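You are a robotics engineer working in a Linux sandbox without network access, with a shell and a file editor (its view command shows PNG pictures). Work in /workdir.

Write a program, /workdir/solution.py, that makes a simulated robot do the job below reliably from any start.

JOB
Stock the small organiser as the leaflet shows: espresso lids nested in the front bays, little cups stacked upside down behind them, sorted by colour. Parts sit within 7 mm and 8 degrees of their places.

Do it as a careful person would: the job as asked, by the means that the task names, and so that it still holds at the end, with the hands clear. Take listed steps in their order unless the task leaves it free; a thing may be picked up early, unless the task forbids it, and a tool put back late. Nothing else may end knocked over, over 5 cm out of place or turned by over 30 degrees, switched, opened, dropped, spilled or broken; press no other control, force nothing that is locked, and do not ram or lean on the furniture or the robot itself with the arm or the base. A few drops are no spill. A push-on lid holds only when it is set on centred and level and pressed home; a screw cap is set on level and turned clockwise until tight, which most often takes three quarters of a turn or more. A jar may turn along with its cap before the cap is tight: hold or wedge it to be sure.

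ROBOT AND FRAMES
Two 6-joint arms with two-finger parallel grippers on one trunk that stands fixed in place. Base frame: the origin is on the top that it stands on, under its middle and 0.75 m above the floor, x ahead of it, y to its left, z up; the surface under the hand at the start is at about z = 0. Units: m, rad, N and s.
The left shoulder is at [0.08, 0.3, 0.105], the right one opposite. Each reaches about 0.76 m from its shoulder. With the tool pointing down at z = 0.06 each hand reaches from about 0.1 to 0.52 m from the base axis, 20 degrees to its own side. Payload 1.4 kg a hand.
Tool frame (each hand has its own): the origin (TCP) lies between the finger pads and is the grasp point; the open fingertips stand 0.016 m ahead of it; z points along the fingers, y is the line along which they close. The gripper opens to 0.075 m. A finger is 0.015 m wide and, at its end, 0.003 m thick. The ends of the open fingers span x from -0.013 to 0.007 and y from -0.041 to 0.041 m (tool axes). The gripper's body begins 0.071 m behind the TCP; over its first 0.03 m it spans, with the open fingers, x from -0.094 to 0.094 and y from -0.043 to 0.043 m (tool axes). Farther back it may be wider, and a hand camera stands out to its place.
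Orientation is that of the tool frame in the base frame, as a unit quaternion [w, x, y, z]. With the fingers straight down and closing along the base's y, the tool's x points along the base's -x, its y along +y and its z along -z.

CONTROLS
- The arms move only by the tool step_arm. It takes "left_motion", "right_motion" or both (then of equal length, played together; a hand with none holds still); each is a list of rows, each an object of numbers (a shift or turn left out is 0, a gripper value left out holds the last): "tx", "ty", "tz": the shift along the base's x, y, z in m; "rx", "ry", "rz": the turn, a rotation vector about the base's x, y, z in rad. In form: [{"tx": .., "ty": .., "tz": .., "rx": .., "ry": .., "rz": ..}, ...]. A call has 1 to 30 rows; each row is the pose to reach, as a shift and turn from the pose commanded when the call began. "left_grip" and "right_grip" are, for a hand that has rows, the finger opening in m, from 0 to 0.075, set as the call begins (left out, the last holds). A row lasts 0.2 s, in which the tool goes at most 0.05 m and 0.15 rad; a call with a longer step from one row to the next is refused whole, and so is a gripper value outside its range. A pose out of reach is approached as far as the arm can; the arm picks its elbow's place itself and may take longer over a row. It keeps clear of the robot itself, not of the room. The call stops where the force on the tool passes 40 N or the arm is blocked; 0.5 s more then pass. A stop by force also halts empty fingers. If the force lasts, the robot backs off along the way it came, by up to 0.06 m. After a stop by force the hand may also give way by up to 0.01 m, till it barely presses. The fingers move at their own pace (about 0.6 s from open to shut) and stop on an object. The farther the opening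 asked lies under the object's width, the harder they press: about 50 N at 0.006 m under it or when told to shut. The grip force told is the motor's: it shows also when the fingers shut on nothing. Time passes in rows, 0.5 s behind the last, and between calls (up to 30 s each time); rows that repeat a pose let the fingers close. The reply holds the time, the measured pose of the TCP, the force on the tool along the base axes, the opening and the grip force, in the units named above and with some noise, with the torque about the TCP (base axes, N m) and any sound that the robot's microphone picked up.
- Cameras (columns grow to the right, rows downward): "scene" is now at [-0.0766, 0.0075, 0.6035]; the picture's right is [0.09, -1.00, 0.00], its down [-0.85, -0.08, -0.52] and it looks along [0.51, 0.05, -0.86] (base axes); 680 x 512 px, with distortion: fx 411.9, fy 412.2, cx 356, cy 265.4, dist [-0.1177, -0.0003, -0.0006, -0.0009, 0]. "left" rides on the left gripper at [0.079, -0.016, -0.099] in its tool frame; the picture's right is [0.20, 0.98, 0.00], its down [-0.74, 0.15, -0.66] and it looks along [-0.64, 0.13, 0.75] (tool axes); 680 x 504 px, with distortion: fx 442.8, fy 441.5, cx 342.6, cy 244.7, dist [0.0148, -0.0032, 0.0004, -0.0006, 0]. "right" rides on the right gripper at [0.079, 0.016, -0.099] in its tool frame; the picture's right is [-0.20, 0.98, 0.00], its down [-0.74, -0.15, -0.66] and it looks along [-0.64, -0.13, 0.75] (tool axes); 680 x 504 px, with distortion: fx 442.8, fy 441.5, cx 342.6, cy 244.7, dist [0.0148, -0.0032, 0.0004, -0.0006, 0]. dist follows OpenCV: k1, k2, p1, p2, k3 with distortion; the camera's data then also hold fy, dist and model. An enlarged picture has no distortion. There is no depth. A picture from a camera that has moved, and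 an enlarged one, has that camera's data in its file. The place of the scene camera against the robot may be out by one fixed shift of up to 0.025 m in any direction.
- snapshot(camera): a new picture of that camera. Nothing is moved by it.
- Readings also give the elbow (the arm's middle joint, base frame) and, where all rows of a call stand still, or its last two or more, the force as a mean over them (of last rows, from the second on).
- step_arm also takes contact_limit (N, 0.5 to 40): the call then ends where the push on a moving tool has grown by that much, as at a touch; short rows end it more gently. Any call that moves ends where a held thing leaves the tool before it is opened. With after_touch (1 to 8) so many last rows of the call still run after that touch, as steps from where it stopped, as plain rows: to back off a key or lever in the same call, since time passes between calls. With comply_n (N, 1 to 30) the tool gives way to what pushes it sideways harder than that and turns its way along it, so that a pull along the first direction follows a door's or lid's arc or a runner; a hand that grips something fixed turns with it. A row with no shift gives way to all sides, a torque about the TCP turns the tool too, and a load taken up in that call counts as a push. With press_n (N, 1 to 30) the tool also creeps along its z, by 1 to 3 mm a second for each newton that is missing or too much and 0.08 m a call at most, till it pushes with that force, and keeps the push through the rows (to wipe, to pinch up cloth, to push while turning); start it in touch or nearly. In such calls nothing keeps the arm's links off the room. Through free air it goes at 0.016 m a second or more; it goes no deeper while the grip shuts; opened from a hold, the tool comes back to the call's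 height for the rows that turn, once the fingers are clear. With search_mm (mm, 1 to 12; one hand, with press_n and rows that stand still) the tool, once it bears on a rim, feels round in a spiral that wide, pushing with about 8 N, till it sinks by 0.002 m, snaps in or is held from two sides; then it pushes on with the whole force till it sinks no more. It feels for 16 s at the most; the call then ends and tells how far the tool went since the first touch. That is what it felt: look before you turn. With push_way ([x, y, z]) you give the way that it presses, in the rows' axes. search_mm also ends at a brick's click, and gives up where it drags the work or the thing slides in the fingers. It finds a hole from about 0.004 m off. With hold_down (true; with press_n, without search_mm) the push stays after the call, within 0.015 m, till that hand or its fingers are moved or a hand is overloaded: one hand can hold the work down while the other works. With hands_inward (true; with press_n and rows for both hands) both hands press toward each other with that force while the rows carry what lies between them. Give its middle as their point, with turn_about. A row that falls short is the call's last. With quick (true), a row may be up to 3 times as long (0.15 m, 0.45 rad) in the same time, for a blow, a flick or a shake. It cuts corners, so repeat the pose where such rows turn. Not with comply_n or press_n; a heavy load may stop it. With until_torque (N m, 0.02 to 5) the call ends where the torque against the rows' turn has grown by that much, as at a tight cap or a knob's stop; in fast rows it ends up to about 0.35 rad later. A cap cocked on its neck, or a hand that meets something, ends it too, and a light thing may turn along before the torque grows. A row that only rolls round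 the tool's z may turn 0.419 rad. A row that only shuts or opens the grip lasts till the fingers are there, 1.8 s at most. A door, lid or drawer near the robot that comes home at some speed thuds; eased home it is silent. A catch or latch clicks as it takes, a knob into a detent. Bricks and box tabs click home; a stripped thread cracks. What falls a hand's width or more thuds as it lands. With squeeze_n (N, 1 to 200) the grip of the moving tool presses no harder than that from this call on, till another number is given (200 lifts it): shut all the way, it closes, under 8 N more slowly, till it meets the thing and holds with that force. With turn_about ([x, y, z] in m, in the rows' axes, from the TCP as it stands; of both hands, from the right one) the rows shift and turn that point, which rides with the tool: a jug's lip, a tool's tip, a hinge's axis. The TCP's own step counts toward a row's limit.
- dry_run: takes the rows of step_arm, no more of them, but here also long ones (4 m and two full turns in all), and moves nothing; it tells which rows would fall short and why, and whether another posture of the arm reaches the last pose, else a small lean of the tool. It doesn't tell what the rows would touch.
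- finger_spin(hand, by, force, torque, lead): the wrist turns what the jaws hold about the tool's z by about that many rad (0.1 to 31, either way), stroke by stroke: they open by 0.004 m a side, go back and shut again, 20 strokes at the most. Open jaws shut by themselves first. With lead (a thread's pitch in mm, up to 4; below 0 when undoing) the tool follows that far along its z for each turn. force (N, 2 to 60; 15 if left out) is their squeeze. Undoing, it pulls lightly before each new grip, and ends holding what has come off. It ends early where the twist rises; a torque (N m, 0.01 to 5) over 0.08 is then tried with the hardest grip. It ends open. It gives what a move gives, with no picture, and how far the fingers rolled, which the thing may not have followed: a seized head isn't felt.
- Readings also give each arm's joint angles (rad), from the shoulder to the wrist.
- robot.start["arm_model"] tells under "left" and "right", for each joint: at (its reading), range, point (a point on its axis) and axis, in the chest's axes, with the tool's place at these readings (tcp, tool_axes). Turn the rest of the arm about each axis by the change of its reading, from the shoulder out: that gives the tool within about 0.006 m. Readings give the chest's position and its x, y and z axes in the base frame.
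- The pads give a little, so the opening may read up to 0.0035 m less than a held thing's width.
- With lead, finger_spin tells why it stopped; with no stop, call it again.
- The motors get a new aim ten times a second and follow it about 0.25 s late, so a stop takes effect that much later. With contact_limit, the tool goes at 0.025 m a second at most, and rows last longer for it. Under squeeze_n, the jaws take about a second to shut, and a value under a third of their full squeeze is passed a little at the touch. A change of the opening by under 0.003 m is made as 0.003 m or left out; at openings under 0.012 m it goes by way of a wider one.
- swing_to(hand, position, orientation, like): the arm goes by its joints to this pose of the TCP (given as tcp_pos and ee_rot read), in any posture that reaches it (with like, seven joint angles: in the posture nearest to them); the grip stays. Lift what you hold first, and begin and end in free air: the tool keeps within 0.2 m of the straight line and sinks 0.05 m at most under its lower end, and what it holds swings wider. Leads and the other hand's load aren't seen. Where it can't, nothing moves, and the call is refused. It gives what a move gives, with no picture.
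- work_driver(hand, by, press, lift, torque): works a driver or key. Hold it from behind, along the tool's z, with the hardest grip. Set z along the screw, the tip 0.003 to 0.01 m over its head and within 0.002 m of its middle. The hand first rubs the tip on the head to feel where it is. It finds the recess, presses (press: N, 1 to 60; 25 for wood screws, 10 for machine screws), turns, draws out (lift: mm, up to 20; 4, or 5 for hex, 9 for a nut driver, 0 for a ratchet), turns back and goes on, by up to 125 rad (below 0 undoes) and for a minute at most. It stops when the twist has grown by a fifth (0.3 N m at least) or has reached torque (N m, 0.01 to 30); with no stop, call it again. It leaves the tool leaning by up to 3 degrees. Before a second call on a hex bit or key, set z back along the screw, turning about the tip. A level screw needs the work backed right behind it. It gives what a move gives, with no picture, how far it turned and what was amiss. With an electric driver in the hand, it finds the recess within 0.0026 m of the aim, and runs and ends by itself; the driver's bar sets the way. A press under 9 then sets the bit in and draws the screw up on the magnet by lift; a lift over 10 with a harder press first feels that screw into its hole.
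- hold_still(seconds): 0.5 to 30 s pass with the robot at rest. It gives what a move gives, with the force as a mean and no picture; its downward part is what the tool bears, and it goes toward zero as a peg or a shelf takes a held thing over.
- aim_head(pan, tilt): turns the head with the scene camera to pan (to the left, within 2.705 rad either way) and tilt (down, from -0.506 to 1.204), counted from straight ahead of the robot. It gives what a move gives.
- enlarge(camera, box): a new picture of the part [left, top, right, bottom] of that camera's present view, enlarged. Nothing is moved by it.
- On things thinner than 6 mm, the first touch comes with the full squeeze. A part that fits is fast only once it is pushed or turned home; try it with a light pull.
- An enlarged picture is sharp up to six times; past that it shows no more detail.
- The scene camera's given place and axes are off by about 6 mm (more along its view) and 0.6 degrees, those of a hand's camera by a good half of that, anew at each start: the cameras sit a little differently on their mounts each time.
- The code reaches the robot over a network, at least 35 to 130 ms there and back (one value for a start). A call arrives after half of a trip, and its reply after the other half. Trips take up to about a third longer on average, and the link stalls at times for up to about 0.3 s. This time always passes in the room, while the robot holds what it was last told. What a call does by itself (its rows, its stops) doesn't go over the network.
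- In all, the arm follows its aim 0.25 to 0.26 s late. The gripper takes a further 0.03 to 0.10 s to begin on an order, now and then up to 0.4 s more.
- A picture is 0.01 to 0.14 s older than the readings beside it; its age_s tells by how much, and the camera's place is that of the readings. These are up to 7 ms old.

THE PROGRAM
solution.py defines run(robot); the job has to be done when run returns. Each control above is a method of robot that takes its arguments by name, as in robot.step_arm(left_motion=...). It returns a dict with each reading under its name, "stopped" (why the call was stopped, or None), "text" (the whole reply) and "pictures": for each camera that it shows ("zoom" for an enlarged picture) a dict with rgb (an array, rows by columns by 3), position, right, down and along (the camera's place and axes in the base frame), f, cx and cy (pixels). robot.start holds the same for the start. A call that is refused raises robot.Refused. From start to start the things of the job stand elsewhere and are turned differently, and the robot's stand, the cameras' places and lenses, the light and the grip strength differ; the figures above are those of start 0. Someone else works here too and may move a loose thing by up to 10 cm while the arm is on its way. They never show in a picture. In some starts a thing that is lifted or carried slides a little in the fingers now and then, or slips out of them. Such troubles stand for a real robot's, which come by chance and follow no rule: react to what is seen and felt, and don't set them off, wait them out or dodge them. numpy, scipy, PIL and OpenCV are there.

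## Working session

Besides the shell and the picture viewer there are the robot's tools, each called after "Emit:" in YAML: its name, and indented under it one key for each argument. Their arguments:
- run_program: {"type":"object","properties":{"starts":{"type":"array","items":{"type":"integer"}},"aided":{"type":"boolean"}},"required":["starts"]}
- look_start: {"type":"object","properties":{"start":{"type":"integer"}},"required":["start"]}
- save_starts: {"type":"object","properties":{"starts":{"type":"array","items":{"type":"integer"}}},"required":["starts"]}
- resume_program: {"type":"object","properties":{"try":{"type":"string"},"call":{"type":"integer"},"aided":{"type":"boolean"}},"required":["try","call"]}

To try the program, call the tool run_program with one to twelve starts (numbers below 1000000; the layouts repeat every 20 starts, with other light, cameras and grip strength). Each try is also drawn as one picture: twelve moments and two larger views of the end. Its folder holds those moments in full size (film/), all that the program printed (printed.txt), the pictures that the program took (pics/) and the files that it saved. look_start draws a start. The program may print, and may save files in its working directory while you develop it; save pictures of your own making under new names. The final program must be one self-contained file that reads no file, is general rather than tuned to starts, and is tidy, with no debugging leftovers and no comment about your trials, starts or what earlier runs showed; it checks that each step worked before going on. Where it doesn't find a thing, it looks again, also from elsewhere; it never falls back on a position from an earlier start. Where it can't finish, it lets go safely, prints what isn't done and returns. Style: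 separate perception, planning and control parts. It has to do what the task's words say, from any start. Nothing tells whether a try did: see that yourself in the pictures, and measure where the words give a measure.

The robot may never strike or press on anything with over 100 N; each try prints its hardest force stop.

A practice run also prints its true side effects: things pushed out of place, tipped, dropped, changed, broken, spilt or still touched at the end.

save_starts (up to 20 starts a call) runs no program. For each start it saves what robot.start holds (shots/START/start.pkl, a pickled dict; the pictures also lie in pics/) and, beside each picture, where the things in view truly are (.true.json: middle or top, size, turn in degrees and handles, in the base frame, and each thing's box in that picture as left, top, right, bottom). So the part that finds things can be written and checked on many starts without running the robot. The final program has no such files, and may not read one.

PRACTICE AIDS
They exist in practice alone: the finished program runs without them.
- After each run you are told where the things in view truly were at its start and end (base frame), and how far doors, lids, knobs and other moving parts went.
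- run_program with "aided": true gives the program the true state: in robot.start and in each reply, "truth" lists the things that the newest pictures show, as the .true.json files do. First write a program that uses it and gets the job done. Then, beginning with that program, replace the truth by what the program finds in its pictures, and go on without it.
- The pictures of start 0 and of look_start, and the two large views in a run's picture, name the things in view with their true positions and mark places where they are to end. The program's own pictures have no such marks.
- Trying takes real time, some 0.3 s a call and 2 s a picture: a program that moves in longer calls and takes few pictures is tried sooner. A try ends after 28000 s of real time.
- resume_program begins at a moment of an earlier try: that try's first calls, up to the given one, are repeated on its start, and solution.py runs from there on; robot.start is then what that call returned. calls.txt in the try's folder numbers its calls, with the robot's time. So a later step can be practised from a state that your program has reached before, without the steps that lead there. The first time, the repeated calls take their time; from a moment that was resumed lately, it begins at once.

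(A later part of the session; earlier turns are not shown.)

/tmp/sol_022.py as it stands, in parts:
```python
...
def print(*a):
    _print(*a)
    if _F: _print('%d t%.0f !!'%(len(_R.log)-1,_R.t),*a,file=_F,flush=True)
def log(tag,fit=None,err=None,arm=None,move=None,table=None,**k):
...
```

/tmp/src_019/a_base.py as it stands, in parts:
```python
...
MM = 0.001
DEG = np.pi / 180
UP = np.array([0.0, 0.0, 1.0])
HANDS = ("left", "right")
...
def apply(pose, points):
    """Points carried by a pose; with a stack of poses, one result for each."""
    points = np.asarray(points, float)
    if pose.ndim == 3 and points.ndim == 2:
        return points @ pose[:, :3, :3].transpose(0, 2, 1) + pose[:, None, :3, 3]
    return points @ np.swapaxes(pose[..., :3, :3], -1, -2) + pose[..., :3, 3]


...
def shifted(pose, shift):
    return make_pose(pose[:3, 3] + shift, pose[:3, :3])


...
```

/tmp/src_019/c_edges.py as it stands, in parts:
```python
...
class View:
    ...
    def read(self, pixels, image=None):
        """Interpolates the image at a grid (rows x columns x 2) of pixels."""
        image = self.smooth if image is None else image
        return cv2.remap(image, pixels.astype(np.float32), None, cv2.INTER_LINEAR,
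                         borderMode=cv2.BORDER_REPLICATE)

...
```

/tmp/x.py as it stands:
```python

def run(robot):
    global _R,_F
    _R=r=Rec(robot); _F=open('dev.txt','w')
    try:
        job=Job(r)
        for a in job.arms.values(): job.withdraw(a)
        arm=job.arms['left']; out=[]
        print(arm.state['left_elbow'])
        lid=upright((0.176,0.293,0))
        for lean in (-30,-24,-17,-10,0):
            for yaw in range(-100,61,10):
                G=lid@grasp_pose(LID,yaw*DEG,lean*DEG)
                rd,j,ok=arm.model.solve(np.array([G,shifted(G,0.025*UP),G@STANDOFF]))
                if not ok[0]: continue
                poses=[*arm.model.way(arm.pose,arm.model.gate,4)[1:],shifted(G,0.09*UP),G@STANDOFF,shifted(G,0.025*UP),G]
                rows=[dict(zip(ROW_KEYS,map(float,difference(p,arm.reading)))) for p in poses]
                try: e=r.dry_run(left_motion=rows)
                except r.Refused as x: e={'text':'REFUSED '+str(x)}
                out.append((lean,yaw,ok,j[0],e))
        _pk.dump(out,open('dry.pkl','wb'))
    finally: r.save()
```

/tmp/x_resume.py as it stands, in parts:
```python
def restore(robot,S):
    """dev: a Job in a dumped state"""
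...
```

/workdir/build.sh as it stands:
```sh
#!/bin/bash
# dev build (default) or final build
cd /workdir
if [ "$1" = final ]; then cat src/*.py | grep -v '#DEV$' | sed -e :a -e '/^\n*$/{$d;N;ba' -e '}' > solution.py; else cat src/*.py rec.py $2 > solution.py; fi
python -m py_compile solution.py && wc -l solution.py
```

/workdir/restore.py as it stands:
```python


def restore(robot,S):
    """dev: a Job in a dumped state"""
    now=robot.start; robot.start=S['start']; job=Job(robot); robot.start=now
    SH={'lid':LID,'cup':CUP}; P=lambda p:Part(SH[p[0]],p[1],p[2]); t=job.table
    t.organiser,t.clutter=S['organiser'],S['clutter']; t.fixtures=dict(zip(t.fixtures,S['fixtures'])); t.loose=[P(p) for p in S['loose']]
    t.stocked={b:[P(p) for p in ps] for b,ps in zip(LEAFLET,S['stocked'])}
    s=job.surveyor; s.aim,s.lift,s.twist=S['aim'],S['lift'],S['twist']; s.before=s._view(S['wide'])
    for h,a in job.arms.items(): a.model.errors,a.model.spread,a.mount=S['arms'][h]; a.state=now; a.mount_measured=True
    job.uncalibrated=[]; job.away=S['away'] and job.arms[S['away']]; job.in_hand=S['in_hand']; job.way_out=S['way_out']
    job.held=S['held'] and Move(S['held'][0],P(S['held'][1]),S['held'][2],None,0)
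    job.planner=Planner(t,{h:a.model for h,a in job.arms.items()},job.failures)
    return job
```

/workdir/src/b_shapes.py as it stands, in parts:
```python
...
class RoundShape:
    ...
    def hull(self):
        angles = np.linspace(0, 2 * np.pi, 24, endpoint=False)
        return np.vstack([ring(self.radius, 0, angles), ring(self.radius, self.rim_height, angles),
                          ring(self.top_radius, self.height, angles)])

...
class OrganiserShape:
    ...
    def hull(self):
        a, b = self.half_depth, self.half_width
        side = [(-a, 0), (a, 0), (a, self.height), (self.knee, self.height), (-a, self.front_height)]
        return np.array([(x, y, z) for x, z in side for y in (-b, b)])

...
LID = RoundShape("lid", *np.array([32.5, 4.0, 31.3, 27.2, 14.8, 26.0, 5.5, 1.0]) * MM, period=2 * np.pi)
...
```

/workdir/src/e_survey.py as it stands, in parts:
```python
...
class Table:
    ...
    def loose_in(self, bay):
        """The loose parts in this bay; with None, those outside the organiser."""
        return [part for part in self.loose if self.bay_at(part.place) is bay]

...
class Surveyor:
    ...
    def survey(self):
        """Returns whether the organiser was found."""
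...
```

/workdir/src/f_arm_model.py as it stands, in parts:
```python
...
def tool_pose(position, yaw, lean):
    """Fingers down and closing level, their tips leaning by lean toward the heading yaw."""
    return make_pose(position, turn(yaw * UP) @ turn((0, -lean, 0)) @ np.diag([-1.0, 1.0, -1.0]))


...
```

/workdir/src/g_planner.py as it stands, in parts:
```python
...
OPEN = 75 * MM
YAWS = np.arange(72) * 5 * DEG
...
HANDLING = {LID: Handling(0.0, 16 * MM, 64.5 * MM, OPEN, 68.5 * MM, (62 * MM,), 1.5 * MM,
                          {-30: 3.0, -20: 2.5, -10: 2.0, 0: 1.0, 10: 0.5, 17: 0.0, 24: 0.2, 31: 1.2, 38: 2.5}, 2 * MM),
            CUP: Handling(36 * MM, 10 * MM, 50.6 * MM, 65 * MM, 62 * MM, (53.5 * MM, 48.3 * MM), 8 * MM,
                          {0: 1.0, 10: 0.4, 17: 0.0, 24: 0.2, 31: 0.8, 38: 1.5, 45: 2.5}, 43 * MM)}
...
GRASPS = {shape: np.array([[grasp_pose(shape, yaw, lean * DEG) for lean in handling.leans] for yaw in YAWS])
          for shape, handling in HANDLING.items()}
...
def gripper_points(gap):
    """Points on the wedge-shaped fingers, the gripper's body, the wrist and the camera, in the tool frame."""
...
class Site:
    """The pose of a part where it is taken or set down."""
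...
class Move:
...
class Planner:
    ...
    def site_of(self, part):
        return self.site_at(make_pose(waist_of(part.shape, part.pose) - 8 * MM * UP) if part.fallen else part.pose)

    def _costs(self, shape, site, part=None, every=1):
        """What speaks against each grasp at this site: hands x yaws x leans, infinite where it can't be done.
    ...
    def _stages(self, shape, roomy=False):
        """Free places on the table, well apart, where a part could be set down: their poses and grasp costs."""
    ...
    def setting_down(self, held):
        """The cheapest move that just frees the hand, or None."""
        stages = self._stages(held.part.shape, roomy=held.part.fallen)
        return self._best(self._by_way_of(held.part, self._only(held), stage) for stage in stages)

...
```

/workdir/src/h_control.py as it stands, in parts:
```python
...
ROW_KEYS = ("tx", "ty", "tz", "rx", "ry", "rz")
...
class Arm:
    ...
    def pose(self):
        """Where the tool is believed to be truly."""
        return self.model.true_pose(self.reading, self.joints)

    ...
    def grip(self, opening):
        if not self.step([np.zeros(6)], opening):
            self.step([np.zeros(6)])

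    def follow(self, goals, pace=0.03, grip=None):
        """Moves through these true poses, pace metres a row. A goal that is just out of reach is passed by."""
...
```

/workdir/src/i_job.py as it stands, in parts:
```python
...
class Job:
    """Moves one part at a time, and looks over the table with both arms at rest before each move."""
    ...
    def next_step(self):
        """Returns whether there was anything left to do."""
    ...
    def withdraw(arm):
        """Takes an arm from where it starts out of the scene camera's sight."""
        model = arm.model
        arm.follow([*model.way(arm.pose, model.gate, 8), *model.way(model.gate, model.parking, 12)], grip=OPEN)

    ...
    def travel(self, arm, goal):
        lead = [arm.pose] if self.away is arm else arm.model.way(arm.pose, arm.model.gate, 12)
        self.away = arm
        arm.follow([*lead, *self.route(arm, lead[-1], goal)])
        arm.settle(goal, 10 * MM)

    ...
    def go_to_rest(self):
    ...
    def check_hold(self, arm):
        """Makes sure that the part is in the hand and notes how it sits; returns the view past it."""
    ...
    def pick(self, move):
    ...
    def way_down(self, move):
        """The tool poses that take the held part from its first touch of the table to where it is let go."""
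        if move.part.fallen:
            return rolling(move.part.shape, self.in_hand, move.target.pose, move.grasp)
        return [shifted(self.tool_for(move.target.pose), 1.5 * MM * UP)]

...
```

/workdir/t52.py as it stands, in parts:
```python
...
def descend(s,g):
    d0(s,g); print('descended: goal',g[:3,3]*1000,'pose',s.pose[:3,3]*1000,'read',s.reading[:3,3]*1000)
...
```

```bash
cd /workdir; export OMP_NUM_THREADS=1; time python state.py /tmp/sol_022.py 022_start49 92 121; sed -n '460,466p;552,560p;582,586p' runs/022_start49/calls.txt; python - <<'E'
import pickle
rec=pickle.load(open('/workdir/runs/022_start49/log.pkl','rb'))
for k in [0,1,2,3,91,92,93,94,120,121,122]: print(k,rec[k][0],rec[k][2].get('time_s'))
E
```

```text
Trying again, because the left arm stopped: stopped in row 1 (left hand): the held thing left the tool; the commanded pose is now the measured one.
Drawing back again, because the white lid is not in the hand.
Trying again, because the white lid is not in the hand.
dumped 92 89
dumped 121 118
end of log 122
460 758.7 s snapshot
461 764.5 s step_arm
462 765.5 s step_arm
463 766.2 s snapshot
464 766.5 s enlarge
465 766.9 s enlarge
466 774.4 s enlarge
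552 961.5 s enlarge
553 971.8 s step_arm
554 974.0 s step_arm
555 974.1 s snapshot
556 975.6 s step_arm
557 976.9 s step_arm
558 979.5 s step_arm
559 980.5 s step_arm
560 982.1 s step_arm
582 1034.9 s step_arm
583 1036.5 s step_arm
584 1036.6 s snapshot
585 1037.7 s step_arm
586 1038.7 s step_arm
0 start 765.5
1 snapshot None
2 enlarge None
3 enlarge None
91 step_arm 971.8
92 step_arm 974.0
93 snapshot None
94 step_arm 975.6
120 step_arm 1034.9
121 step_arm 1036.5
122 snapshot None
real	1m21.021s
user	1m20.112s
sys	0m0.757s
```

```bash
cd /workdir && cat > /tmp/x_e1.py <<'E'
def _run(robot):
    import zlib,base64
    S=_pk.loads(zlib.decompress(base64.b64decode(_STATE)))
    S['wide']['rgb']=cv2.imdecode(np.frombuffer(S['wide']['rgb'],np.uint8),1)
    job=restore(robot,S); arm=job.arms['left']; h=np.array([np.cos(45*DEG),np.sin(45*DEG),0])
    def look(tag):
        r=robot.snapshot(camera='left'); T=r['truth']; T=T if isinstance(T,list) else T['things']
        L=[t for t in T if t['name']=='espresso lid' and np.linalg.norm(np.array(t['centre'])-arm.pose[:3,3])<0.08]
        R=arm.pose
        print(tag,'pose',R[:3,3]/MM,'lean %.1f'%(np.arctan2(-R[2,0],-R[2,2])/DEG),'F',arm.state['left_force'],'gap',arm.gap,arm.state['left_grip_force'],[(t['centre'],t['tilt'],t['foot_top_z']) for t in L],arm.state['stopped'],arm.state['text'].split('head pan')[1][20:])
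    def call(rows,**k):
        arm.state=robot.step_arm(left_motion=[dict(zip(ROW_KEYS,map(float,r))) for r in rows],**k)
    look('hover')
    P=arm.pose; low=apply(P@job.in_hand,LID.hull())[:,2].min()
    arm.descend(shifted(P,(-low-2*MM)*UP)); look('touch')
    for k in range(5):
        call([np.r_[h*2.5*MM*i,0,0,0] for i in (1,2,3,4)],press_n=5,push_way=[0,0,-1]); look('drag%d'%k)
    arm.follow([shifted(arm.pose,30*MM*UP)],0.01); look('up')
E
cat > mkexp.py <<'E'
# mkexp.py state.pkl exp.py -> dev build with an own _run that has _STATE
import sys,pickle,zlib,base64,os,numpy as np,cv2
S=pickle.load(open(sys.argv[1],'rb')); S.pop('reply'); st=S['start']=dict(S['start']); st.pop('truth',None)
st['pictures']={h:dict(p,rgb=np.zeros((16,16,3),np.uint8)) for h,p in st['pictures'].items()}
S['wide']=dict(S['wide'],rgb=cv2.imencode('.jpg',np.asarray(S['wide']['rgb']),[cv2.IMWRITE_JPEG_QUALITY,97])[1].tobytes())
open('/tmp/x_resume.py','w').write(open('restore.py').read()+'\n_STATE=%r\n'%base64.b64encode(zlib.compress(pickle.dumps(S))).decode()+open(sys.argv[2]).read())
os.system('./build.sh dev /tmp/x_resume.py')
E
python mkexp.py runs/022_start49/state92.pkl /tmp/x_e1.py
```

```text
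2117 solution.py
```

Emit:
resume_program:
  try: "022_start49"
  call: 554
  aided: true

```text
start 49: the program crashed; ended at 975 s after 0 calls; force stops 2, the hardest at 40 N; side effects: none; picture: runs/023_start49/film.png
truly, at the start (base frame, m): small organiser middle [0.332, -0.075, 0.033], turned -90.0 degrees; little paper cup middle [0.45, -0.239, 0.031], turned -112.0 degrees; little paper cup middle [0.437, 0.183, 0.031], turned -45.0 degrees; little paper cup middle [0.455, 0.085, 0.031], turned -70.0 degrees; little paper cup middle [0.483, -0.346, 0.031], turned 3.0 degrees; espresso lid middle [0.227, -0.276, 0.008], turned -51.0 degrees; espresso lid middle [0.349, -0.323, 0.008], turned 9.0 degrees; espresso lid middle [0.339, 0.183, 0.008], turned 116.0 degrees; espresso lid middle [0.232, 0.085, 0.008], turned -155.0 degrees; espresso lid middle [0.345, 0.089, 0.008], turned -130.0 degrees; espresso lid middle [0.232, 0.185, 0.008], turned -44.0 degrees; espresso lid middle [0.349, -0.238, 0.008], turned 36.0 degrees; cup lid middle [0.346, 0.287, 0.041], turned 120.0 degrees; cup lid middle [0.346, 0.287, 0.035], turned 30.0 degrees; cup lid middle [0.346, 0.287, 0.029], turned -60.0 degrees; paper cup middle [0.526, 0.287, 0.157], turned 157.0 degrees
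truly, at the end (base frame, m): small organiser middle [0.335, -0.077, 0.033], turned -91.0 degrees; little paper cup middle [0.372, -0.031, 0.059], turned -90.0 degrees; little paper cup middle [0.372, -0.031, 0.071], turned 90.0 degrees; little paper cup middle [0.368, -0.128, 0.071], turned -91.0 degrees; little paper cup middle [0.368, -0.128, 0.059], turned 89.0 degrees; espresso lid middle [0.294, -0.124, 0.019], turned -92.0 degrees; espresso lid middle [0.293, -0.124, 0.029], turned -91.0 degrees; espresso lid middle [0.293, -0.124, 0.024], turned -91.0 degrees; espresso lid middle [0.432, 0.091, 0.008], turned 175.0 degrees; espresso lid middle [0.297, -0.025, 0.014], turned -91.0 degrees; espresso lid middle [0.349, -0.238, 0.008], turned 36.0 degrees; sponge middle [0.035, -0.57, 0.016]; cup lid middle [0.265, -0.425, 0.009], turned 10.0 degrees; teaspoon middle [0.155, -0.6, 0.007], turned -82.0 degrees; cup lid middle [0.265, -0.55, 0.009], turned -60.0 degrees; mug middle [0.235, -0.695, 0.048], turned -110.0 degrees
Traceback (most recent call last):
  File "solution.py", line 2082, in run
    try: _run(_R)
         ~~~~^^^^
  File "solution.py", line 2104, in _run
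    job=restore(robot,S); arm=job.arms['left']; h=np.array([np.cos(45*DEG),np.sin(45*DEG),0])
  File "solution.py", line 2088, in restore
    now=robot.start; robot.start=S['start']; job=Job(robot); robot.start=now
                                                 ~~~^^^^^^^
  File "solution.py", line 1742, in __init__
    self.arms = {hand: Arm(robot, hand) for hand in HANDS}
                       ~~~^^^^^^^^^^^^^
  File "solution.py", line 1558, in __init__
    self.mount = inverse(self.reading) @ View(robot.start["pictures"][name]).pose
                                              ~~~~~~~~~~~~~~~~~~~~~~~^^^^^^
KeyError: 'left'
```

```bash
cd /workdir && cat > /tmp/x_flip.py <<'E'
def _truth(robot,arm,tag):
    r=robot.snapshot(camera=arm.name); T=r['truth']; T=T if isinstance(T,list) else T['things']; R=arm.pose
    L=[t for t in T if t['name'] in('espresso lid','little paper cup') and np.linalg.norm(np.array(t['centre'])-R[:3,3])<0.055]
    print(tag,'pose',R[:3,3]/MM,'lean %.1f'%(np.arctan2(-R[2,0],-R[2,2])/DEG),'F',arm.state[arm.name+'_force'],'gap',arm.gap,arm.state[arm.name+'_grip_force'],[(t['centre'],t['tilt'],t['foot_top_z']) for t in L],arm.state['stopped'],arm.state['text'].split('head pan')[1][22:])
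def _prepare(job):
    for arm in job.arms.values(): job.withdraw(arm)
    while job.uncalibrated:
        job.survey(); job.next_step(); job.go_to_rest()
    job.survey()
def _upset(job,shape,colour=None,lean=-30,to=52):
    """turns a part over on a stage"""
    P=job.planner; leans=list(HANDLING[shape].leans); best=None
    stages=P._stages(shape,roomy=True)
    for part in [p for p in job.table.loose_in(None) if p.shape is shape and colour in(None,p.colour)]:
        c=P._costs(shape,P.site_of(part),part)[:,:,leans.index(lean)]
        for pose,there in stages:
            t=there[:,:,-1 if to>0 else 0]
            for h in (0,1):
                tot=c[h].min()+t[h].min()
                if best is None or tot<best[0]: best=(tot,part,h,c[h].argmin(),pose,t[h].argmin())
    tot,part,h,y,pose,y2=best; print('upsetting',part,tot)
    move=Move(HANDS[h],part,GRASPS[shape][y,leans.index(lean)],Site(pose),0); job.pick(move); arm=job.arms[move.hand]
    tool=tool_pose(pose[:3,3],YAWS[y2],to*DEG); low=min(apply(tool@job.in_hand,shape.hull())[:,2].min(),apply(tool,gripper_points(OPEN))[:,2].min())
    tool=shifted(tool,(4*MM-low)*UP); job.travel(arm,shifted(tool,30*MM*UP)); job.way_out=arm.pose[2,3]+0.02; arm.descend(tool)
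    arm.grip(OPEN); job.held=None; job.go_to_rest(); job.survey()
E
cat > /tmp/x_e2.py <<'E'
exec(open('/tmp/x_flip.py').read()) if False else None
def _run(robot):
    job=Job(robot); _prepare(job)
    variants=[(5,None),(9,None),(3,5),(5,5)]
    k=int(abs(robot.start['left_tcp_pos'][0])*1e4)%4; variants=variants[k:]+variants[:k]
    for press,squeeze in variants:
      try:
        if not job.table.fallen: _upset(job,LID,'white')
        if not job.table.fallen: print('not upset'); continue
        job.next_step(); job.go_to_rest(); job.survey()
        if not job.held: print('not held'); continue
        move=job.planner.setting_down(job.held); log('MOVE',move=move); arm=job.arms[move.hand]; site=move.target
        job.travel(arm,shifted(job.way_down(move)[0],site.hover*UP)); job.check_hold(arm); job.way_out=arm.pose[2,3]
        way=job.way_down(move); arm.descend(shifted(way[0],2*MM*UP)); print('VARIANT',press,squeeze); _truth(robot,arm,'touch')
        h=(way[-1]-way[0])[:3,3]*(1,1,0); h/=np.linalg.norm(h)
        for j in range(4):
            o={arm.name+'_motion':[dict(zip(ROW_KEYS,map(float,np.r_[h*2.5*MM*i,0,0,0]))) for i in (1,2,3,4)]}
            if squeeze and j==0: o['squeeze_n']=squeeze
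            arm.state=robot.step_arm(press_n=press,push_way=[0,0,-1],**o); _truth(robot,arm,'drag%d'%j)
        arm.state=robot.step_arm(**{arm.name+'_motion':[dict(tx=0)],arm.name+'_grip':OPEN},squeeze_n=200); _truth(robot,arm,'open')
        job.held=None; job.go_to_rest(); job.survey(); print('RESULT fallen',len(job.table.fallen))
      except Trouble as t:
        print('trouble',t); job.go_to_rest(); job.survey()
E
cat /tmp/x_flip.py /tmp/x_e2.py > /tmp/x.py; ./build.sh dev /tmp/x.py
```

```text
2131 solution.py
```

Emit:
run_program:
  starts: [42,44]
  aided: true

```text
start 42: the program ran to its end; ended at 247 s after 124 calls; force stops 0; side effects: none; picture: runs/024_start42/film.png
truly, at the start (base frame, m): small organiser middle [0.332, -0.075, 0.033], turned -90.0 degrees; little paper cup middle [0.45, -0.237, 0.031], turned -112.0 degrees; little paper cup middle [0.437, 0.183, 0.031], turned -45.0 degrees; little paper cup middle [0.442, 0.087, 0.031], turned -65.0 degrees; little paper cup middle [0.451, -0.358, 0.031], turned -2.0 degrees; espresso lid middle [0.24, -0.245, 0.008], turned -48.0 degrees; espresso lid middle [0.334, -0.325, 0.008], turned 16.0 degrees; espresso lid middle [0.339, 0.183, 0.008], turned 116.0 degrees; espresso lid middle [0.247, 0.09, 0.008], turned -161.0 degrees; espresso lid middle [0.345, 0.089, 0.008], turned -130.0 degrees; espresso lid middle [0.222, 0.199, 0.008], turned -29.0 degrees; espresso lid middle [0.349, -0.238, 0.008], turned 36.0 degrees; cup lid middle [0.346, 0.287, 0.041], turned 120.0 degrees; cup lid middle [0.346, 0.287, 0.035], turned 30.0 degrees; paper cup middle [0.526, 0.287, 0.157], turned 157.0 degrees; paper cup middle [0.526, 0.287, 0.173], turned 112.0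 degrees
truly, at the end (base frame, m): small organiser middle [0.332, -0.075, 0.033], turned -90.0 degrees; little paper cup middle [0.45, -0.237, 0.031], turned -112.0 degrees; little paper cup middle [0.437, 0.183, 0.031], turned -45.0 degrees; little paper cup middle [0.442, 0.087, 0.031], turned -65.0 degrees; little paper cup middle [0.451, -0.358, 0.031], turned -2.0 degrees; espresso lid middle [0.24, -0.245, 0.008], turned -48.0 degrees; espresso lid middle [0.334, -0.325, 0.008], turned 16.0 degrees; espresso lid middle [0.339, 0.183, 0.008], turned 116.0 degrees; espresso lid middle [0.26, 0.177, 0.008], turned -155.0 degrees; espresso lid middle [0.345, 0.089, 0.008], turned -130.0 degrees; espresso lid middle [0.111, -0.044, 0.008], turned -1.0 degrees; espresso lid middle [0.349, -0.238, 0.008], turned 36.0 degrees; sponge middle [0.035, -0.57, 0.016]; cup lid middle [0.265, -0.425, 0.009], turned 10.0 degrees; teaspoon middle [0.155, -0.6, 0.007], turned -82.0 degrees; cup lid middle [0.265, -0.55, 0.009], turned -60.0 degrees
upsetting white lid at (0.232, 0.202) 6.201843594432264
trouble the white lid is not in the hand
trouble the white lid is not in the hand
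trouble the white lid at (0.238, 0.211) is not there
trouble the white lid is not in the hand

start 44: the program ran to its end; ended at 353 s after 197 calls; force stops 0; side effects: small lid white is still touched; picture: runs/024_start44/film.png
truly, at the start (base frame, m): small organiser middle [0.358, -0.075, 0.033], turned -91.0 degrees; little paper cup middle [0.447, -0.238, 0.031], turned -115.0 degrees; little paper cup middle [0.437, 0.183, 0.031], turned -45.0 degrees; little paper cup middle [0.442, 0.087, 0.031], turned -65.0 degrees; little paper cup middle [0.432, -0.364, 0.031], turned 21.0 degrees; espresso lid middle [0.237, -0.27, 0.008], turned -42.0 degrees; espresso lid middle [0.332, -0.33, 0.008], turned 33.0 degrees; espresso lid middle [0.339, 0.183, 0.008], turned 116.0 degrees; espresso lid middle [0.247, 0.09, 0.008], turned -161.0 degrees; espresso lid middle [0.345, 0.089, 0.008], turned -130.0 degrees; espresso lid middle [0.233, 0.186, 0.008], turned -42.0 degrees; espresso lid middle [0.349, -0.238, 0.008], turned 36.0 degrees; cup lid middle [0.346, 0.287, 0.041], turned 120.0 degrees; cup lid middle [0.346, 0.287, 0.035], turned 30.0 degrees; paper cup middle [0.526, 0.287, 0.157], turned 157.0 degrees; paper cup middle [0.526, 0.287, 0.173], turned 112.0 degrees
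truly, at the end (base frame, m): small organiser middle [0.358, -0.075, 0.033], turned -91.0 degrees; little paper cup middle [0.447, -0.238, 0.031], turned -115.0 degrees; little paper cup middle [0.437, 0.183, 0.031], turned -45.0 degrees; little paper cup middle [0.442, 0.087, 0.031], turned -65.0 degrees; little paper cup middle [0.432, -0.364, 0.031], turned 21.0 degrees; espresso lid middle [0.237, -0.27, 0.008], turned -42.0 degrees; espresso lid middle [0.332, -0.33, 0.008], turned 33.0 degrees; espresso lid middle [0.339, 0.183, 0.008], turned 116.0 degrees; espresso lid middle [0.247, 0.09, 0.008], turned -161.0 degrees; espresso lid middle [0.345, 0.089, 0.008], turned -130.0 degrees; espresso lid middle [0.233, 0.186, 0.008], turned -42.0 degrees; espresso lid middle [0.124, -0.495, 0.131], turned 2.0 degrees; sponge middle [0.035, -0.57, 0.016]; teaspoon middle [0.155, -0.6, 0.007], turned -82.0 degrees; cup lid middle [0.265, -0.55, 0.009], turned -60.0 degrees; cup lid middle [0.265, -0.425, 0.009], turned 10.0 degrees
upsetting white lid at (0.352, -0.226) 7.933300053580211
VARIANT 5 None
touch pose [108.4 -37.5  37.8] lean -42.1 F [0.1, -0.5, 3.8] gap 0.0644 20.6 [([0.099, -0.043, 0.033], 90, [-0.013, 0.078])] None 
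drag0 pose [113.4 -41.6  37.1] lean -43.7 F [-0.9, 0.5, 2.9] gap 0.0644 20.4 [([0.103, -0.046, 0.033], 86, [-0.013, 0.079])] None 
drag1 pose [119.6 -48.5  35. ] lean -44.1 F [-0.3, 0.4, 4.3] gap 0.0644 20.0 [([0.11, -0.053, 0.033], 70, [-0.012, 0.078])] None 
drag2 pose [126.4 -56.   30.2] lean -43.9 F [-1.1, 1.0, 2.9] gap 0.0644 19.7 [([0.118, -0.061, 0.03], 51, [-0.01, 0.07])] None 
drag3 pose [134.3 -62.7  29. ] lean -43.4 F [-2.1, 1.2, 3.3] gap 0.0644 20.3 [([0.126, -0.068, 0.029], 47, [-0.009, 0.067])] None 
open pose [133.2 -61.3  31.7] lean -44.3 F [-0.5, 0.0, -0.4] gap 0.075 0.1 [([0.135, -0.08, 0.008], 0, [0.0, 0.015])] None 
RESULT fallen 0
upsetting white lid at (0.140, -0.066) 8.327434634887346
VARIANT 9 None
touch pose [128.7 -73.9  34.6] lean 46.3 F [0.9, -0.2, 0.1] gap 0.0641 20.1 [([0.124, -0.094, 0.029], 115, [-0.009, 0.066])] None 
drag0 pose [130.4 -75.1  33.5] lean 49.0 F [-1.0, -0.8, 2.7] gap 0.0641 20.1 [([0.124, -0.096, 0.028], 115, [-0.009, 0.065])] None 
drag1 pose [130.3 -74.9  32.4] lean 51.6 F [-0.6, -1.6, 5.1] gap 0.0641 20.2 [([0.124, -0.096, 0.028], 115, [-0.009, 0.065])] None 
drag2 pose [130.7 -73.6  32.3] lean 53.9 F [-1.0, -1.2, 6.4] gap 0.0641 19.7 [([0.124, -0.095, 0.029], 113, [-0.008, 0.066])] None 
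drag3 pose [131.1 -70.4  31.7] lean 56.1 F [-0.6, -3.0, 4.4] gap 0.0641 20.2 [([0.124, -0.092, 0.029], 111, [-0.008, 0.066])] None 
open pose [128.9 -53.9  14.8] lean 51.4 F [-2.5, 4.8, 10.0] gap 0.0748 0.1 [([0.125, -0.108, 0.008], 180, [0.0, 0.015])] None 
RESULT fallen 1
trouble something is in the right hand's way
upsetting white lid at (0.352, 0.100) 11.682636212817354
trouble the white lid at (0.352, 0.100) is not there
```

```bash
cd /workdir && for r in 024_start42 024_start44; do echo == $r; grep -v "^      TRUE [cl]" runs/$r/dev.txt | cut -c1-200 | grep -v "bay s\|top {\|insp\|mount" ; done
```

```text
== 024_start42
12 t14 survey org [342.4 -72.3] 0.2 loose 11 all True
15 t30 locate s0.84 v0.84 [-10.3 -12.    4.7  -0.4  -0.8  -2. ] {'again': False}
17 t34 locate s0.74 v0.84 [ 0.7 -1.   1.  -0.2 -0.4  0.1] {'again': False}
20 t39 survey org [342.4 -72.3] 0.2 loose 11 all True
22 t39 survey org [342.4 -72.3] 0.2 loose 11 all True
24 t45 locate s0.80 v0.84 [-2.4  1.1  6.4  0.8 -1.7 -1.6] {'again': False}
26 t48 locate s0.74 v0.81 [-1.6 -2.4 -1.5 -0.6  0.3  0. ] {'again': False}
29 t53 survey org [342.4 -72.3] 0.2 loose 11 all True
31 t53 survey org [342.4 -72.3] 0.2 loose 11 all True
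31 t53 !! upsetting white lid at (0.232, 0.202) 6.201843594432264
34 t68 locate s0.80 v1.00 [-3.6 -0.3 -0.8 -1.6 -1.1  0. ] {'again': False}
34 t68 mark mark 1
37 t70 locate s0.74 v1.00 [-0.6 -0.4  0.6 -0.7 -0.7  0. ] {'again': True}
37 t70 mark mark -1
38 t71 down [-0.9 -0.8 -8.2 -0.   0.1 -0.1] gap 74.9/0.0 Fz 0.9
39 t72 down [-0.2  0.2 -2.1 -0.2  0.3 -0. ] gap 74.9/0.1 Fz 3.8
40 t73 down+ [-0.1  0.3 -2.  -0.2  0.1  0.2] gap 74.9/0.0 Fz 3.2
42 t75 grip [ 0.6 -2.2 -1.4 -1.   0.2  0.6] gap 64.4/16.1 Fz 3.9
44 t76 held s0.74 v0.87 [-1.2  1.6  0.7 -2.8 -2.1 -0.1] gap 64.4/16.6 Fz -0.6 mark 0
46 t81 down [ -0.7  -0.6 -20.6   0.3  -0.   -0.4] gap 64.4/15.9 Fz 1.0
47 t82 down [ 1.1  0.2 -8.3  0.  -0.2  0.1] gap 64.4/15.5 Fz 0.7
48 t84 down [ 0.1  0.8 -0.1  0.  -0.2  0.1] gap 64.4/15.2 Fz -0.1
55 t93 fallen s0.70 v1.00 {'shape': 'lid', 'spot': array([0.2, 0.2, 0. ]), 'at': array([0.2, 0.2, 0.1]), 'tilt': 71, 'low': 42}
55 t93 survey org [342.4 -72.3] 0.2 loose 10 all True 
      TRUE TIPPED {'name': 'espresso lid', 'centre': [0.111, -0.044, 0.008], 'size': [0.065, 0.065, 0.015], 'yaw': -1.0, 'tilt': 180, 'foot_top_z': [0.0, 0.015]}
55 t93 MOVE white lid at (0.223, 0.189) left lean 50 yaw 87 -> 87 UP world lean -20 side -8 cost 5.3
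58 t108 sight s0.43 v1.00 [ 6.7 -4.8  5.5 -5.   0.1 -0.1]
62 t111 sight s0.52 v1.00 [-0.2 -6.7 -1.4 -2.7  0.1 -0.3]
63 t113 down [ -0.5   0.3 -10.4   0.1   0.4   0. ] gap 74.9/0.1 Fz 1.5
64 t114 down [-0.9 -0.1 -0.3 -0.2 -0.1 -0.1] gap 74.9/0.0 Fz -0.1
65 t115 grip [-1.6  0.   0.7 -0.2 -0.1 -0.2] gap 62.0/0.2 Fz 0.9
67 t116 held? s0.42 v0.77 [-2.   1.8  0.8 -1.8  0.1 -0.2] gap 62.0/0.0 Fz -0.7 mark None
67 t116 !! trouble the white lid is not in the hand
72 t124 fallen s0.69 v1.00 {'shape': 'lid', 'spot': array([0.2, 0.2, 0. ]), 'at': array([0.2, 0.2, 0.1]), 'tilt': 71, 'low': 40}
72 t124 survey org [342.4 -72.3] 0.2 loose 10 all True 
      TRUE TIPPED {'name': 'espresso lid', 'centre': [0.111, -0.044, 0.008], 'size': [0.065, 0.065, 0.015], 'yaw': -1.0, 'tilt': 180, 'foot_top_z': [0.0, 0.015]}
72 t124 MOVE white lid at (0.223, 0.190) left lean 50 yaw 87 -> 87 UP world lean -20 side -8 cost 5.3
75 t143 sight s0.43 v1.00 [20.4 -5.3  4.1 -6.7  1.  -2.8]
78 t145 sight s0.76 v1.00 [ 3.   4.4  5.2 -3.4  0.1 -0.4]
79 t147 down [-0.  -0.8 -7.7 -0.1 -0.2 -0.2] gap 74.9/0.0 Fz 0.5
80 t148 down [-0.3  0.1  0.1 -0.1 -0.   0.1] gap 74.9/0.0 Fz 0.0
81 t149 grip [-0.4 -0.   0.5 -0.1 -0.2  0. ] gap 62.0/0.1 Fz 0.5
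83 t150 held? s0.38 v0.83 [-1.7  0.5  0.6  0.2  1.1 -3.2] gap 62.0/0.1 Fz -1.4 mark None
83 t150 !! trouble the white lid is not in the hand
88 t158 fallen s0.59 v1.00 {'shape': 'lid', 'spot': array([0.2, 0.2, 0. ]), 'at': array([0.2, 0.2, 0.1]), 'tilt': 108, 'low': 24}
88 t158 survey org [342.4 -72.3] 0.2 loose 10 all True 
      TRUE TIPPED {'name': 'espresso lid', 'centre': [0.111, -0.044, 0.008], 'size': [0.065, 0.065, 0.015], 'yaw': -1.0, 'tilt': 180, 'foot_top_z': [0.0, 0.015]}
88 t158 MOVE white lid at (0.238, 0.211) left lean 105 yaw -90 -> -90 UP world lean -3 side 1 cost 5.9
91 t175 sight s0.14 v1.00 [ 26.2   3.1 -17.1  -5.7   0.    0. ]
91 t175 !! trouble the white lid at (0.238, 0.211) is not there
96 t181 fallen s0.69 v1.00 {'shape': 'lid', 'spot': array([0.2, 0.2, 0. ]), 'at': array([0.2, 0.2, 0.1]), 'tilt': 71, 'low': 41}
96 t181 survey org [342.4 -72.3] 0.2 loose 10 all True 
      TRUE TIPPED {'name': 'espresso lid', 'centre': [0.111, -0.044, 0.008], 'size': [0.065, 0.065, 0.015], 'yaw': -1.0, 'tilt': 180, 'foot_top_z': [0.0, 0.015]}
96 t181 MOVE white lid at (0.223, 0.189) left lean 50 yaw 90 -> 90 UP world lean -21 side 1 cost 5.4
99 t197 sight s0.43 v1.00 [16.6 -3.6 -4.4 -4.4  0.3 -0.8]
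103 t200 sight s0.52 v1.00 [-0.5 -6.  -0.9 -2.5  0.2 -0.5]
104 t202 down [ -2.1   0.7 -11.3   0.2   0.6   0.1] gap 74.9/0.1 Fz 0.9
105 t203 down [-0.5 -0.  -1.3 -0.   0.2  0.2] gap 74.9/0.0 Fz 0.7
106 t204 grip [ 0.7 -1.  -0.2 -0.1 -0.1  0.1] gap 62.0/0.1 Fz 0.3
108 t205 held s0.65 v0.73 [-0.5  3.6  3.2 -1.8  0.1 -0.5] gap 62.0/0.1 Fz -1.3 mark None
109 t205 held s0.67 v0.72 [-0.6 -0.2  0.7  0.  -0.1  0. ] gap 62.0/0.1 Fz -1.3 mark None
113 t213 survey org [342.4 -72.3] 0.2 loose 10 all True 
      TRUE TIPPED {'name': 'espresso lid', 'centre': [0.111, -0.044, 0.008], 'size': [0.065, 0.065, 0.015], 'yaw': -1.0, 'tilt': 180, 'foot_top_z': [0.0, 0.015]}
113 t213 MOVE white lid at (0.223, 0.189) left lean 38 yaw 90 -> -120 [130. 100.] cost 6.5
116 t223 held? s0.29 v0.83 [ 0.7 -1.6 -7.   0.7 -0.   0. ] gap 62.0/0.0 Fz 1.6 mark None
116 t223 !! trouble the white lid is not in the hand
121 t230 fallen s0.20 v1.00 {'shape': 'cup', 'spot': array([0.3, 0.1, 0. ]), 'at': array([0.3, 0.1, 0. ]), 'tilt': 135, 'low': 11}
122 t230 fallen s0.82 v1.00 {'shape': 'lid', 'spot': array([0.3, 0.2, 0. ]), 'at': array([0.3, 0.2, 0. ]), 'tilt': 1, 'low': -6}
124 t230 survey org [342.4 -72.3] 0.2 loose 11 all True 
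      TRUE TIPPED {'name': 'espresso lid', 'centre': [0.111, -0.044, 0.008], 'size': [0.065, 0.065, 0.015], 'yaw': -1.0, 'tilt': 180, 'foot_top_z': [0.0, 0.015]}
== 024_start44
12 t13 survey org [363.1 -63.8] -2.0 loose 11 all True
15 t29 locate s0.85 v0.80 [-10.3 -10.5  -3.   -0.3   2.8   0.1] {'again': False}
17 t32 locate s0.71 v0.82 [ 1.2  0.4 -0.3 -0.1 -0.3  0.1] {'again': False}
20 t38 survey org [363.1 -63.8] -2.0 loose 11 all True
22 t38 survey org [363.1 -63.8] -2.0 loose 11 all True
24 t44 locate s0.76 v0.79 [-3.3 -3.7  5.2  2.3 -0.1  0.1] {'again': False}
26 t47 locate s0.68 v0.81 [-2.6 -2.9 -2.5 -0.7  0.7  0.1] {'again': False}
29 t52 survey org [363.1 -63.8] -2.0 loose 11 all True
31 t52 survey org [363.1 -63.8] -2.0 loose 11 all True
31 t52 !! upsetting white lid at (0.352, -0.226) 7.933300053580211
34 t68 locate s0.63 v1.00 [-3.1 -6.4 -3.7 -0.5 -1.9  0. ] {'again': False}
34 t68 mark mark 3
37 t70 locate s0.41 v1.00 [ 0.8  1.7 -5.5  0.3 -0.7  0. ] {'again': True}
37 t70 mark mark -4
38 t71 down [  1.    0.3 -18.9  -0.1  -0.7  -0.4] gap 75.0/0.1 Fz -1.0
39 t72 down [ 0.4 -0.6 -8.8  0.3  0.5 -0.1] gap 75.0/0.0 Fz -0.5
40 t73 down [ 0.1  0.1 -6.  -1.2  0.1  0.5] gap 75.0/0.1 Fz 4.8
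41 t74 down+ [ 0.2 -0.1 -5.5 -1.  -0.1  0.3] gap 75.0/0.1 Fz 7.5
43 t75 grip [ 0.2 -0.9 -5.5 -1.3  0.   0.4] gap 64.0/14.2 Fz 9.5
45 t77 held s0.59 v0.88 [-0.4  1.8  4.7  1.8 -0.2  1.9] gap 64.0/14.3 Fz -1.1 mark 3
48 t86 down [ -0.1  -0.5 -20.2  -0.3  -0.2  -0.2] gap 64.0/14.4 Fz 1.6
49 t86 down [ 0.9 -0.8 -8.5  0.   0.2 -0.1] gap 64.0/14.6 Fz 1.3
50 t88 down [-0.  -3.2 -4.4 -1.   0.4 -0. ] gap 64.0/14.6 Fz 2.6
51 t88 down+ [ 0.1 -3.2 -3.9 -1.   0.3 -0.4] gap 64.0/14.0 Fz 1.3
58 t98 fallen s0.54 v1.00 {'shape': 'cup', 'spot': array([ 0.3, -0.2,  0. ]), 'at': array([ 0.3, -0.2,  0. ]), 'tilt': 78, 'low': -3}
59 t98 fallen s0.71 v1.00 {'shape': 'lid', 'spot': array([0.2, 0.1, 0. ]), 'at': array([0.1, 0.1, 0. ]), 'tilt': 178, 'low': -8}
59 t98 survey org [363.1 -63.8] -2.0 loose 10 all True 
      TRUE TIPPED {'name': 'espresso lid', 'centre': [0.132, 0.061, 0.008], 'size': [0.065, 0.065, 0.015], 'yaw': 141.0, 'tilt': 180, 'foot_top_z': [0.0, 0.015]}
59 t98 MOVE white lid at (0.138, 0.075) right lean -130 yaw 85 -> 85 UP world lean 51 side 1 cost 7.2
62 t117 sight s0.68 v1.00 [-3.8  5.9  5.6  0.2 -0.1 -0. ]
65 t119 sight s0.61 v1.00 [ 0.2 -0.4  0.3  0.7 -0.5 -0. ]
66 t121 down [-0.1 -2.4 -9.8 -0.   0.1  0.2] gap 75.0/0.1 Fz 0.0
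67 t122 down [ 0.1 -0.1 -0.6 -0.1  0.1  0.3] gap 75.0/0.0 Fz 1.1
68 t123 grip [-0.2 -0.2  0.3 -0.   0.2  0.2] gap 64.4/20.1 Fz 0.4
70 t124 held s0.81 v0.74 [ 0.5 -4.   1.4  0.3 -0.1 -0. ] gap 64.4/20.4 Fz -1.3 mark None
71 t124 held s0.81 v0.74 [ 0. -0.  0.  0. -0. -0.] gap 64.4/20.4 Fz -1.3 mark None
75 t132 survey org [363.1 -63.8] -2.0 loose 10 all True 
      TRUE TIPPED {'name': 'espresso lid', 'centre': [0.121, -0.484, 0.138], 'size': [0.065, 0.065, 0.015], 'yaw': -6.0, 'tilt': 139, 'foot_top_z': [0.103, 0.173]}
75 t132 MOVE white lid at (0.138, 0.075) right lean -30 yaw 85 -> -45 [130. -60.] cost 8.2
78 t143 held s0.86 v0.73 [ 0.2  0.2  0.1  0.1  0.1 -0.2] gap 64.4/20.5 Fz 0.6 mark None
79 t144 down [-0.1 -0.7 -8.3  0.1  0.1  0.2] gap 64.4/20.4 Fz 1.1
80 t146 down [ 2.1 -1.9 -4.4 -0.8 -0.7 -0.3] gap 64.4/20.8 Fz 2.6
81 t146 down+ [ 1.1 -1.3 -3.8 -1.1 -0.8 -0.1] gap 64.4/20.6 Fz 3.8
81 t146 !! VARIANT 5 None
82 t146 !! touch pose [108.4 -37.5  37.8] lean -42.1 F [0.1, -0.5, 3.8] gap 0.0644 20.6 [([0.099, -0.043, 0.033], 90, [-0.013, 0.078])] None 
84 t148 !! drag0 pose [113.4 -41.6  37.1] lean -43.7 F [-0.9, 0.5, 2.9] gap 0.0644 20.4 [([0.103, -0.046, 0.033], 86, [-0.013, 0.079])] None 
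86 t149 !! drag1 pose [119.6 -48.5  35. ] lean -44.1 F [-0.3, 0.4, 4.3] gap 0.0644 20.0 [([0.11, -0.053, 0.033], 70, [-0.012, 0.078])] None 
88 t150 !! drag2 pose [126.4 -56.   30.2] lean -43.9 F [-1.1, 1.0, 2.9] gap 0.0644 19.7 [([0.118, -0.061, 0.03], 51, [-0.01, 0.07])] None 
90 t152 !! drag3 pose [134.3 -62.7  29. ] lean -43.4 F [-2.1, 1.2, 3.3] gap 0.0644 20.3 [([0.126, -0.068, 0.029], 47, [-0.009, 0.067])] None 
92 t153 !! open pose [133.2 -61.3  31.7] lean -44.3 F [-0.5, 0.0, -0.4] gap 0.075 0.1 [([0.135, -0.08, 0.008], 0, [0.0, 0.015])] None 
98 t162 fallen s0.68 v1.00 {'shape': 'lid', 'spot': array([ 0.1, -0.1,  0. ]), 'at': array([ 0.1, -0.1, -0. ]), 'tilt': 4, 'low': -12}
99 t162 survey org [363.1 -63.8] -2.0 loose 11 all True
99 t162 !! RESULT fallen 0
99 t162 !! upsetting white lid at (0.140, -0.066) 8.327434634887346
102 t184 locate s0.65 v1.00 [-2.5 -1.2  0.5  0.  -2.2  0.2] {'again': False}
102 t184 mark mark 1
105 t186 locate s0.52 v1.00 [ 1.2 -0.7  0.9  0.6 -0.4  0. ] {'again': True}
105 t186 mark mark 0
106 t187 down [-0.1  0.2 -8.   0.4 -0.1 -0.1] gap 75.0/0.0 Fz 0.3
107 t189 down [-0.2 -0.6 -1.8 -0.5  0.1 -0.1] gap 75.0/0.1 Fz 8.1
109 t190 grip [ 2.1 -1.  -1.1 -0.7 -1.  -0.2] gap 64.4/20.1 Fz 3.6
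111 t192 held s0.56 v0.88 [-2.5  1.4  0.3 -1.4  3.1 -4. ] gap 64.4/20.9 Fz -0.4 mark -4
113 t198 down [ -0.2   0.1 -18.9   0.1   0.   -0.1] gap 64.4/20.2 Fz -2.4
114 t199 down [ 1.2 -0.  -9.   0.3  0.  -0.2] gap 64.4/20.5 Fz 1.0
115 t200 down [-0.6 -1.4 -2.8 -0.9  0.3 -0.1] gap 64.4/20.3 Fz 1.4
116 t201 down+ [ 0.7 -2.3 -2.2 -0.8  0.3  0. ] gap 64.4/20.7 Fz 3.6
123 t210 fallen s0.18 v1.00 {'shape': 'lid', 'spot': array([ 0.1, -0.1,  0. ]), 'at': array([ 0.1, -0. ,  0. ]), 'tilt': 74, 'low': 1}
124 t210 fallen s0.72 v1.00 {'shape': 'lid', 'spot': array([0.1, 0. , 0. ]), 'at': array([0.1, 0. , 0. ]), 'tilt': 138, 'low': -16}
124 t210 survey org [363.1 -63.8] -2.0 loose 10 all True 
      TRUE TIPPED {'name': 'espresso lid', 'centre': [0.136, 0.009, 0.008], 'size': [0.065, 0.065, 0.015], 'yaw': 109.0, 'tilt': 180, 'foot_top_z': [0.0, 0.015]}
124 t210 MOVE white lid at (0.136, 0.022) left lean 115 yaw 11 -> 11 UP world lean -23 side -4 cost 5.2
127 t233 sight s0.66 v1.00 [ -0.5  -1.4 -14.3  -2.6  22.   -0.2]
130 t236 sight s0.48 v1.00 [ 0.3 -1.9 -2.7  2.1 11.6  3. ]
131 t237 down [ -0.5   0.3 -20.9   0.1  -0.   -0.2] gap 75.0/0.1 Fz 1.5
132 t238 down [ 0.7 -0.7 -7.2 -0.1 -0.1 -0.2] gap 75.0/0.1 Fz 0.5
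133 t239 down [ 0.5  1.1 -1.2  0.  -0.1  0.1] gap 75.0/0.0 Fz 0.6
134 t240 grip [ 1.3  1.  -0.4  0.1 -0.1  0.2] gap 64.2/20.2 Fz -0.1
136 t241 held? s0.44 v0.84 [ 1.4 -1.3  0.2 -0.1  4.4  0.2] gap 64.2/20.1 Fz -0.9 mark None
137 t241 held? s0.43 v0.84 [ 1.3 -1.3  0.4  0.7  4.1  0.9] gap 64.2/20.1 Fz -0.9 mark None
141 t248 survey org [363.1 -63.8] -2.0 loose 10 all True 
      TRUE TIPPED {'name': 'espresso lid', 'centre': [0.129, 0.474, 0.142], 'size': [0.065, 0.065, 0.015], 'yaw': 169.0, 'tilt': 150, 'foot_top_z': [0.117, 0.167]}
141 t248 MOVE white lid at (0.136, 0.022) left lean 38 yaw 11 -> -90 [130. -60.] cost 5.6
144 t259 held? s0.44 v0.86 [-0.7  0.6 -0.8  7.6  2.   5.5] gap 64.1/19.2 Fz 0.0 mark None
145 t260 down [-0.3  0.9 -9.7  0.1 -0.   0.1] gap 64.1/19.9 Fz 2.2
146 t262 down [ 0.6 -0.6  0.1  0.1 -0.2  0.1] gap 64.1/20.1 Fz 0.1
146 t262 !! VARIANT 9 None
147 t262 !! touch pose [128.7 -73.9  34.6] lean 46.3 F [0.9, -0.2, 0.1] gap 0.0641 20.1 [([0.124, -0.094, 0.029], 115, [-0.009, 0.066])] None 
149 t263 !! drag0 pose [130.4 -75.1  33.5] lean 49.0 F [-1.0, -0.8, 2.7] gap 0.0641 20.1 [([0.124, -0.096, 0.028], 115, [-0.009, 0.065])] None 
151 t264 !! drag1 pose [130.3 -74.9  32.4] lean 51.6 F [-0.6, -1.6, 5.1] gap 0.0641 20.2 [([0.124, -0.096, 0.028], 115, [-0.009, 0.065])] None 
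153 t266 !! drag2 pose [130.7 -73.6  32.3] lean 53.9 F [-1.0, -1.2, 6.4] gap 0.0641 19.7 [([0.124, -0.095, 0.029], 113, [-0.008, 0.066])] None 
155 t267 !! drag3 pose [131.1 -70.4  31.7] lean 56.1 F [-0.6, -3.0, 4.4] gap 0.0641 20.2 [([0.124, -0.092, 0.029], 111, [-0.008, 0.066])] None 
157 t268 !! open pose [128.9 -53.9  14.8] lean 51.4 F [-2.5, 4.8, 10.0] gap 0.0748 0.1 [([0.125, -0.108, 0.008], 180, [0.0, 0.015])] None 
163 t276 fallen s0.75 v1.00 {'shape': 'lid', 'spot': array([ 0.1, -0.1,  0. ]), 'at': array([ 0.1, -0.1,  0. ]), 'tilt': 179, 'low': -1}
163 t276 survey org [363.1 -63.8] -2.0 loose 10 all True 
      TRUE TIPPED {'name': 'espresso lid', 'centre': [0.125, -0.108, 0.008], 'size': [0.065, 0.065, 0.015], 'yaw': 10.0, 'tilt': 180, 'foot_top_z': [0.0, 0.015]}
163 t276 !! RESULT fallen 1
163 t276 MOVE white lid at (0.130, -0.093) right lean 145 yaw -57 -> -57 UP world lean -35 side 1 cost 8.4
166 t293 sight s0.69 v1.00 [-2.9 -1.4  2.6 -5.   0.7 -0.1]
168 t295 sight s0.59 v1.00 [ 1.5  0.9 -1.5 -1.2  2.3  0. ]
169 t296 down [ 1.5  2.4 -6.6  0.4 -0.7 -0.1] gap 75.0/0.0 Fz -0.3
170 t297 down [-0.3 -2.  -1.1  0.   0.1 -0.3] gap 75.0/0.1 Fz 1.0
171 t298 grip [-0.4 -2.2 -1.1 -0.2 -0.1 -0.2] gap 64.3/21.1 Fz 1.6
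173 t299 held s0.54 v0.83 [ 1.4  0.8  0.3 -0.8  1.6  0.1] gap 64.3/20.6 Fz -1.1 mark None
174 t299 held s0.53 v0.83 [ 0.   0.1  0.  -0.2  0.1  0.1] gap 64.3/20.6 Fz -1.1 mark None
178 t308 survey org [363.1 -63.8] -2.0 loose 10 all True 
      TRUE TIPPED {'name': 'espresso lid', 'centre': [0.125, -0.499, 0.131], 'size': [0.065, 0.065, 0.015], 'yaw': 3.0, 'tilt': 136, 'foot_top_z': [0.096, 0.167]}
178 t308 MOVE white lid at (0.130, -0.093) right lean 38 yaw -57 -> 90 [130. 100.] cost 5.5
181 t319 held s0.52 v0.84 [ 0.   1.2  0.4 -2.4  0.3 -0. ] gap 64.3/20.6 Fz 0.7 mark None
182 t320 down [ -0.1  -3.8 -12.8  -0.7   0.   -0.3] gap 64.3/21.2 Fz 1.0
183 t321 down [ -1.9  -6.4 -11.   -2.4   0.3  -0.3] gap 64.3/21.0 Fz 5.3
183 t321 !! trouble something is in the right hand's way
185 t322 held s0.52 v0.84 [ 0.   0.   0.3 -2.9  0.2  0. ] gap 64.3/20.5 Fz -1.1 mark None
189 t330 survey org [363.1 -63.8] -2.0 loose 10 all True 
      TRUE TIPPED {'name': 'espresso lid', 'centre': [0.122, -0.501, 0.127], 'size': [0.065, 0.065, 0.015], 'yaw': 1.0, 'tilt': 141, 'foot_top_z': [0.093, 0.16]}
189 t330 !! upsetting white lid at (0.352, 0.100) 11.682636212817354
192 t344 locate s0.30 v1.00 [-0.5  2.   5.   0.1 -2.2 -0.2] {'again': False}
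192 t344 !! trouble the white lid at (0.352, 0.100) is not there
193 t344 held s0.63 v0.85 [-0.1  0.5 -1.7  0.1  3.5  0.3] gap 64.3/20.9 Fz 0.4 mark None
197 t353 survey org [363.1 -63.8] -2.0 loose 10 all True 
      TRUE TIPPED {'name': 'espresso lid', 'centre': [0.124, -0.495, 0.131], 'size': [0.065, 0.065, 0.015], 'yaw': 2.0, 'tilt': 139, 'foot_top_z': [0.097, 0.165]}
```

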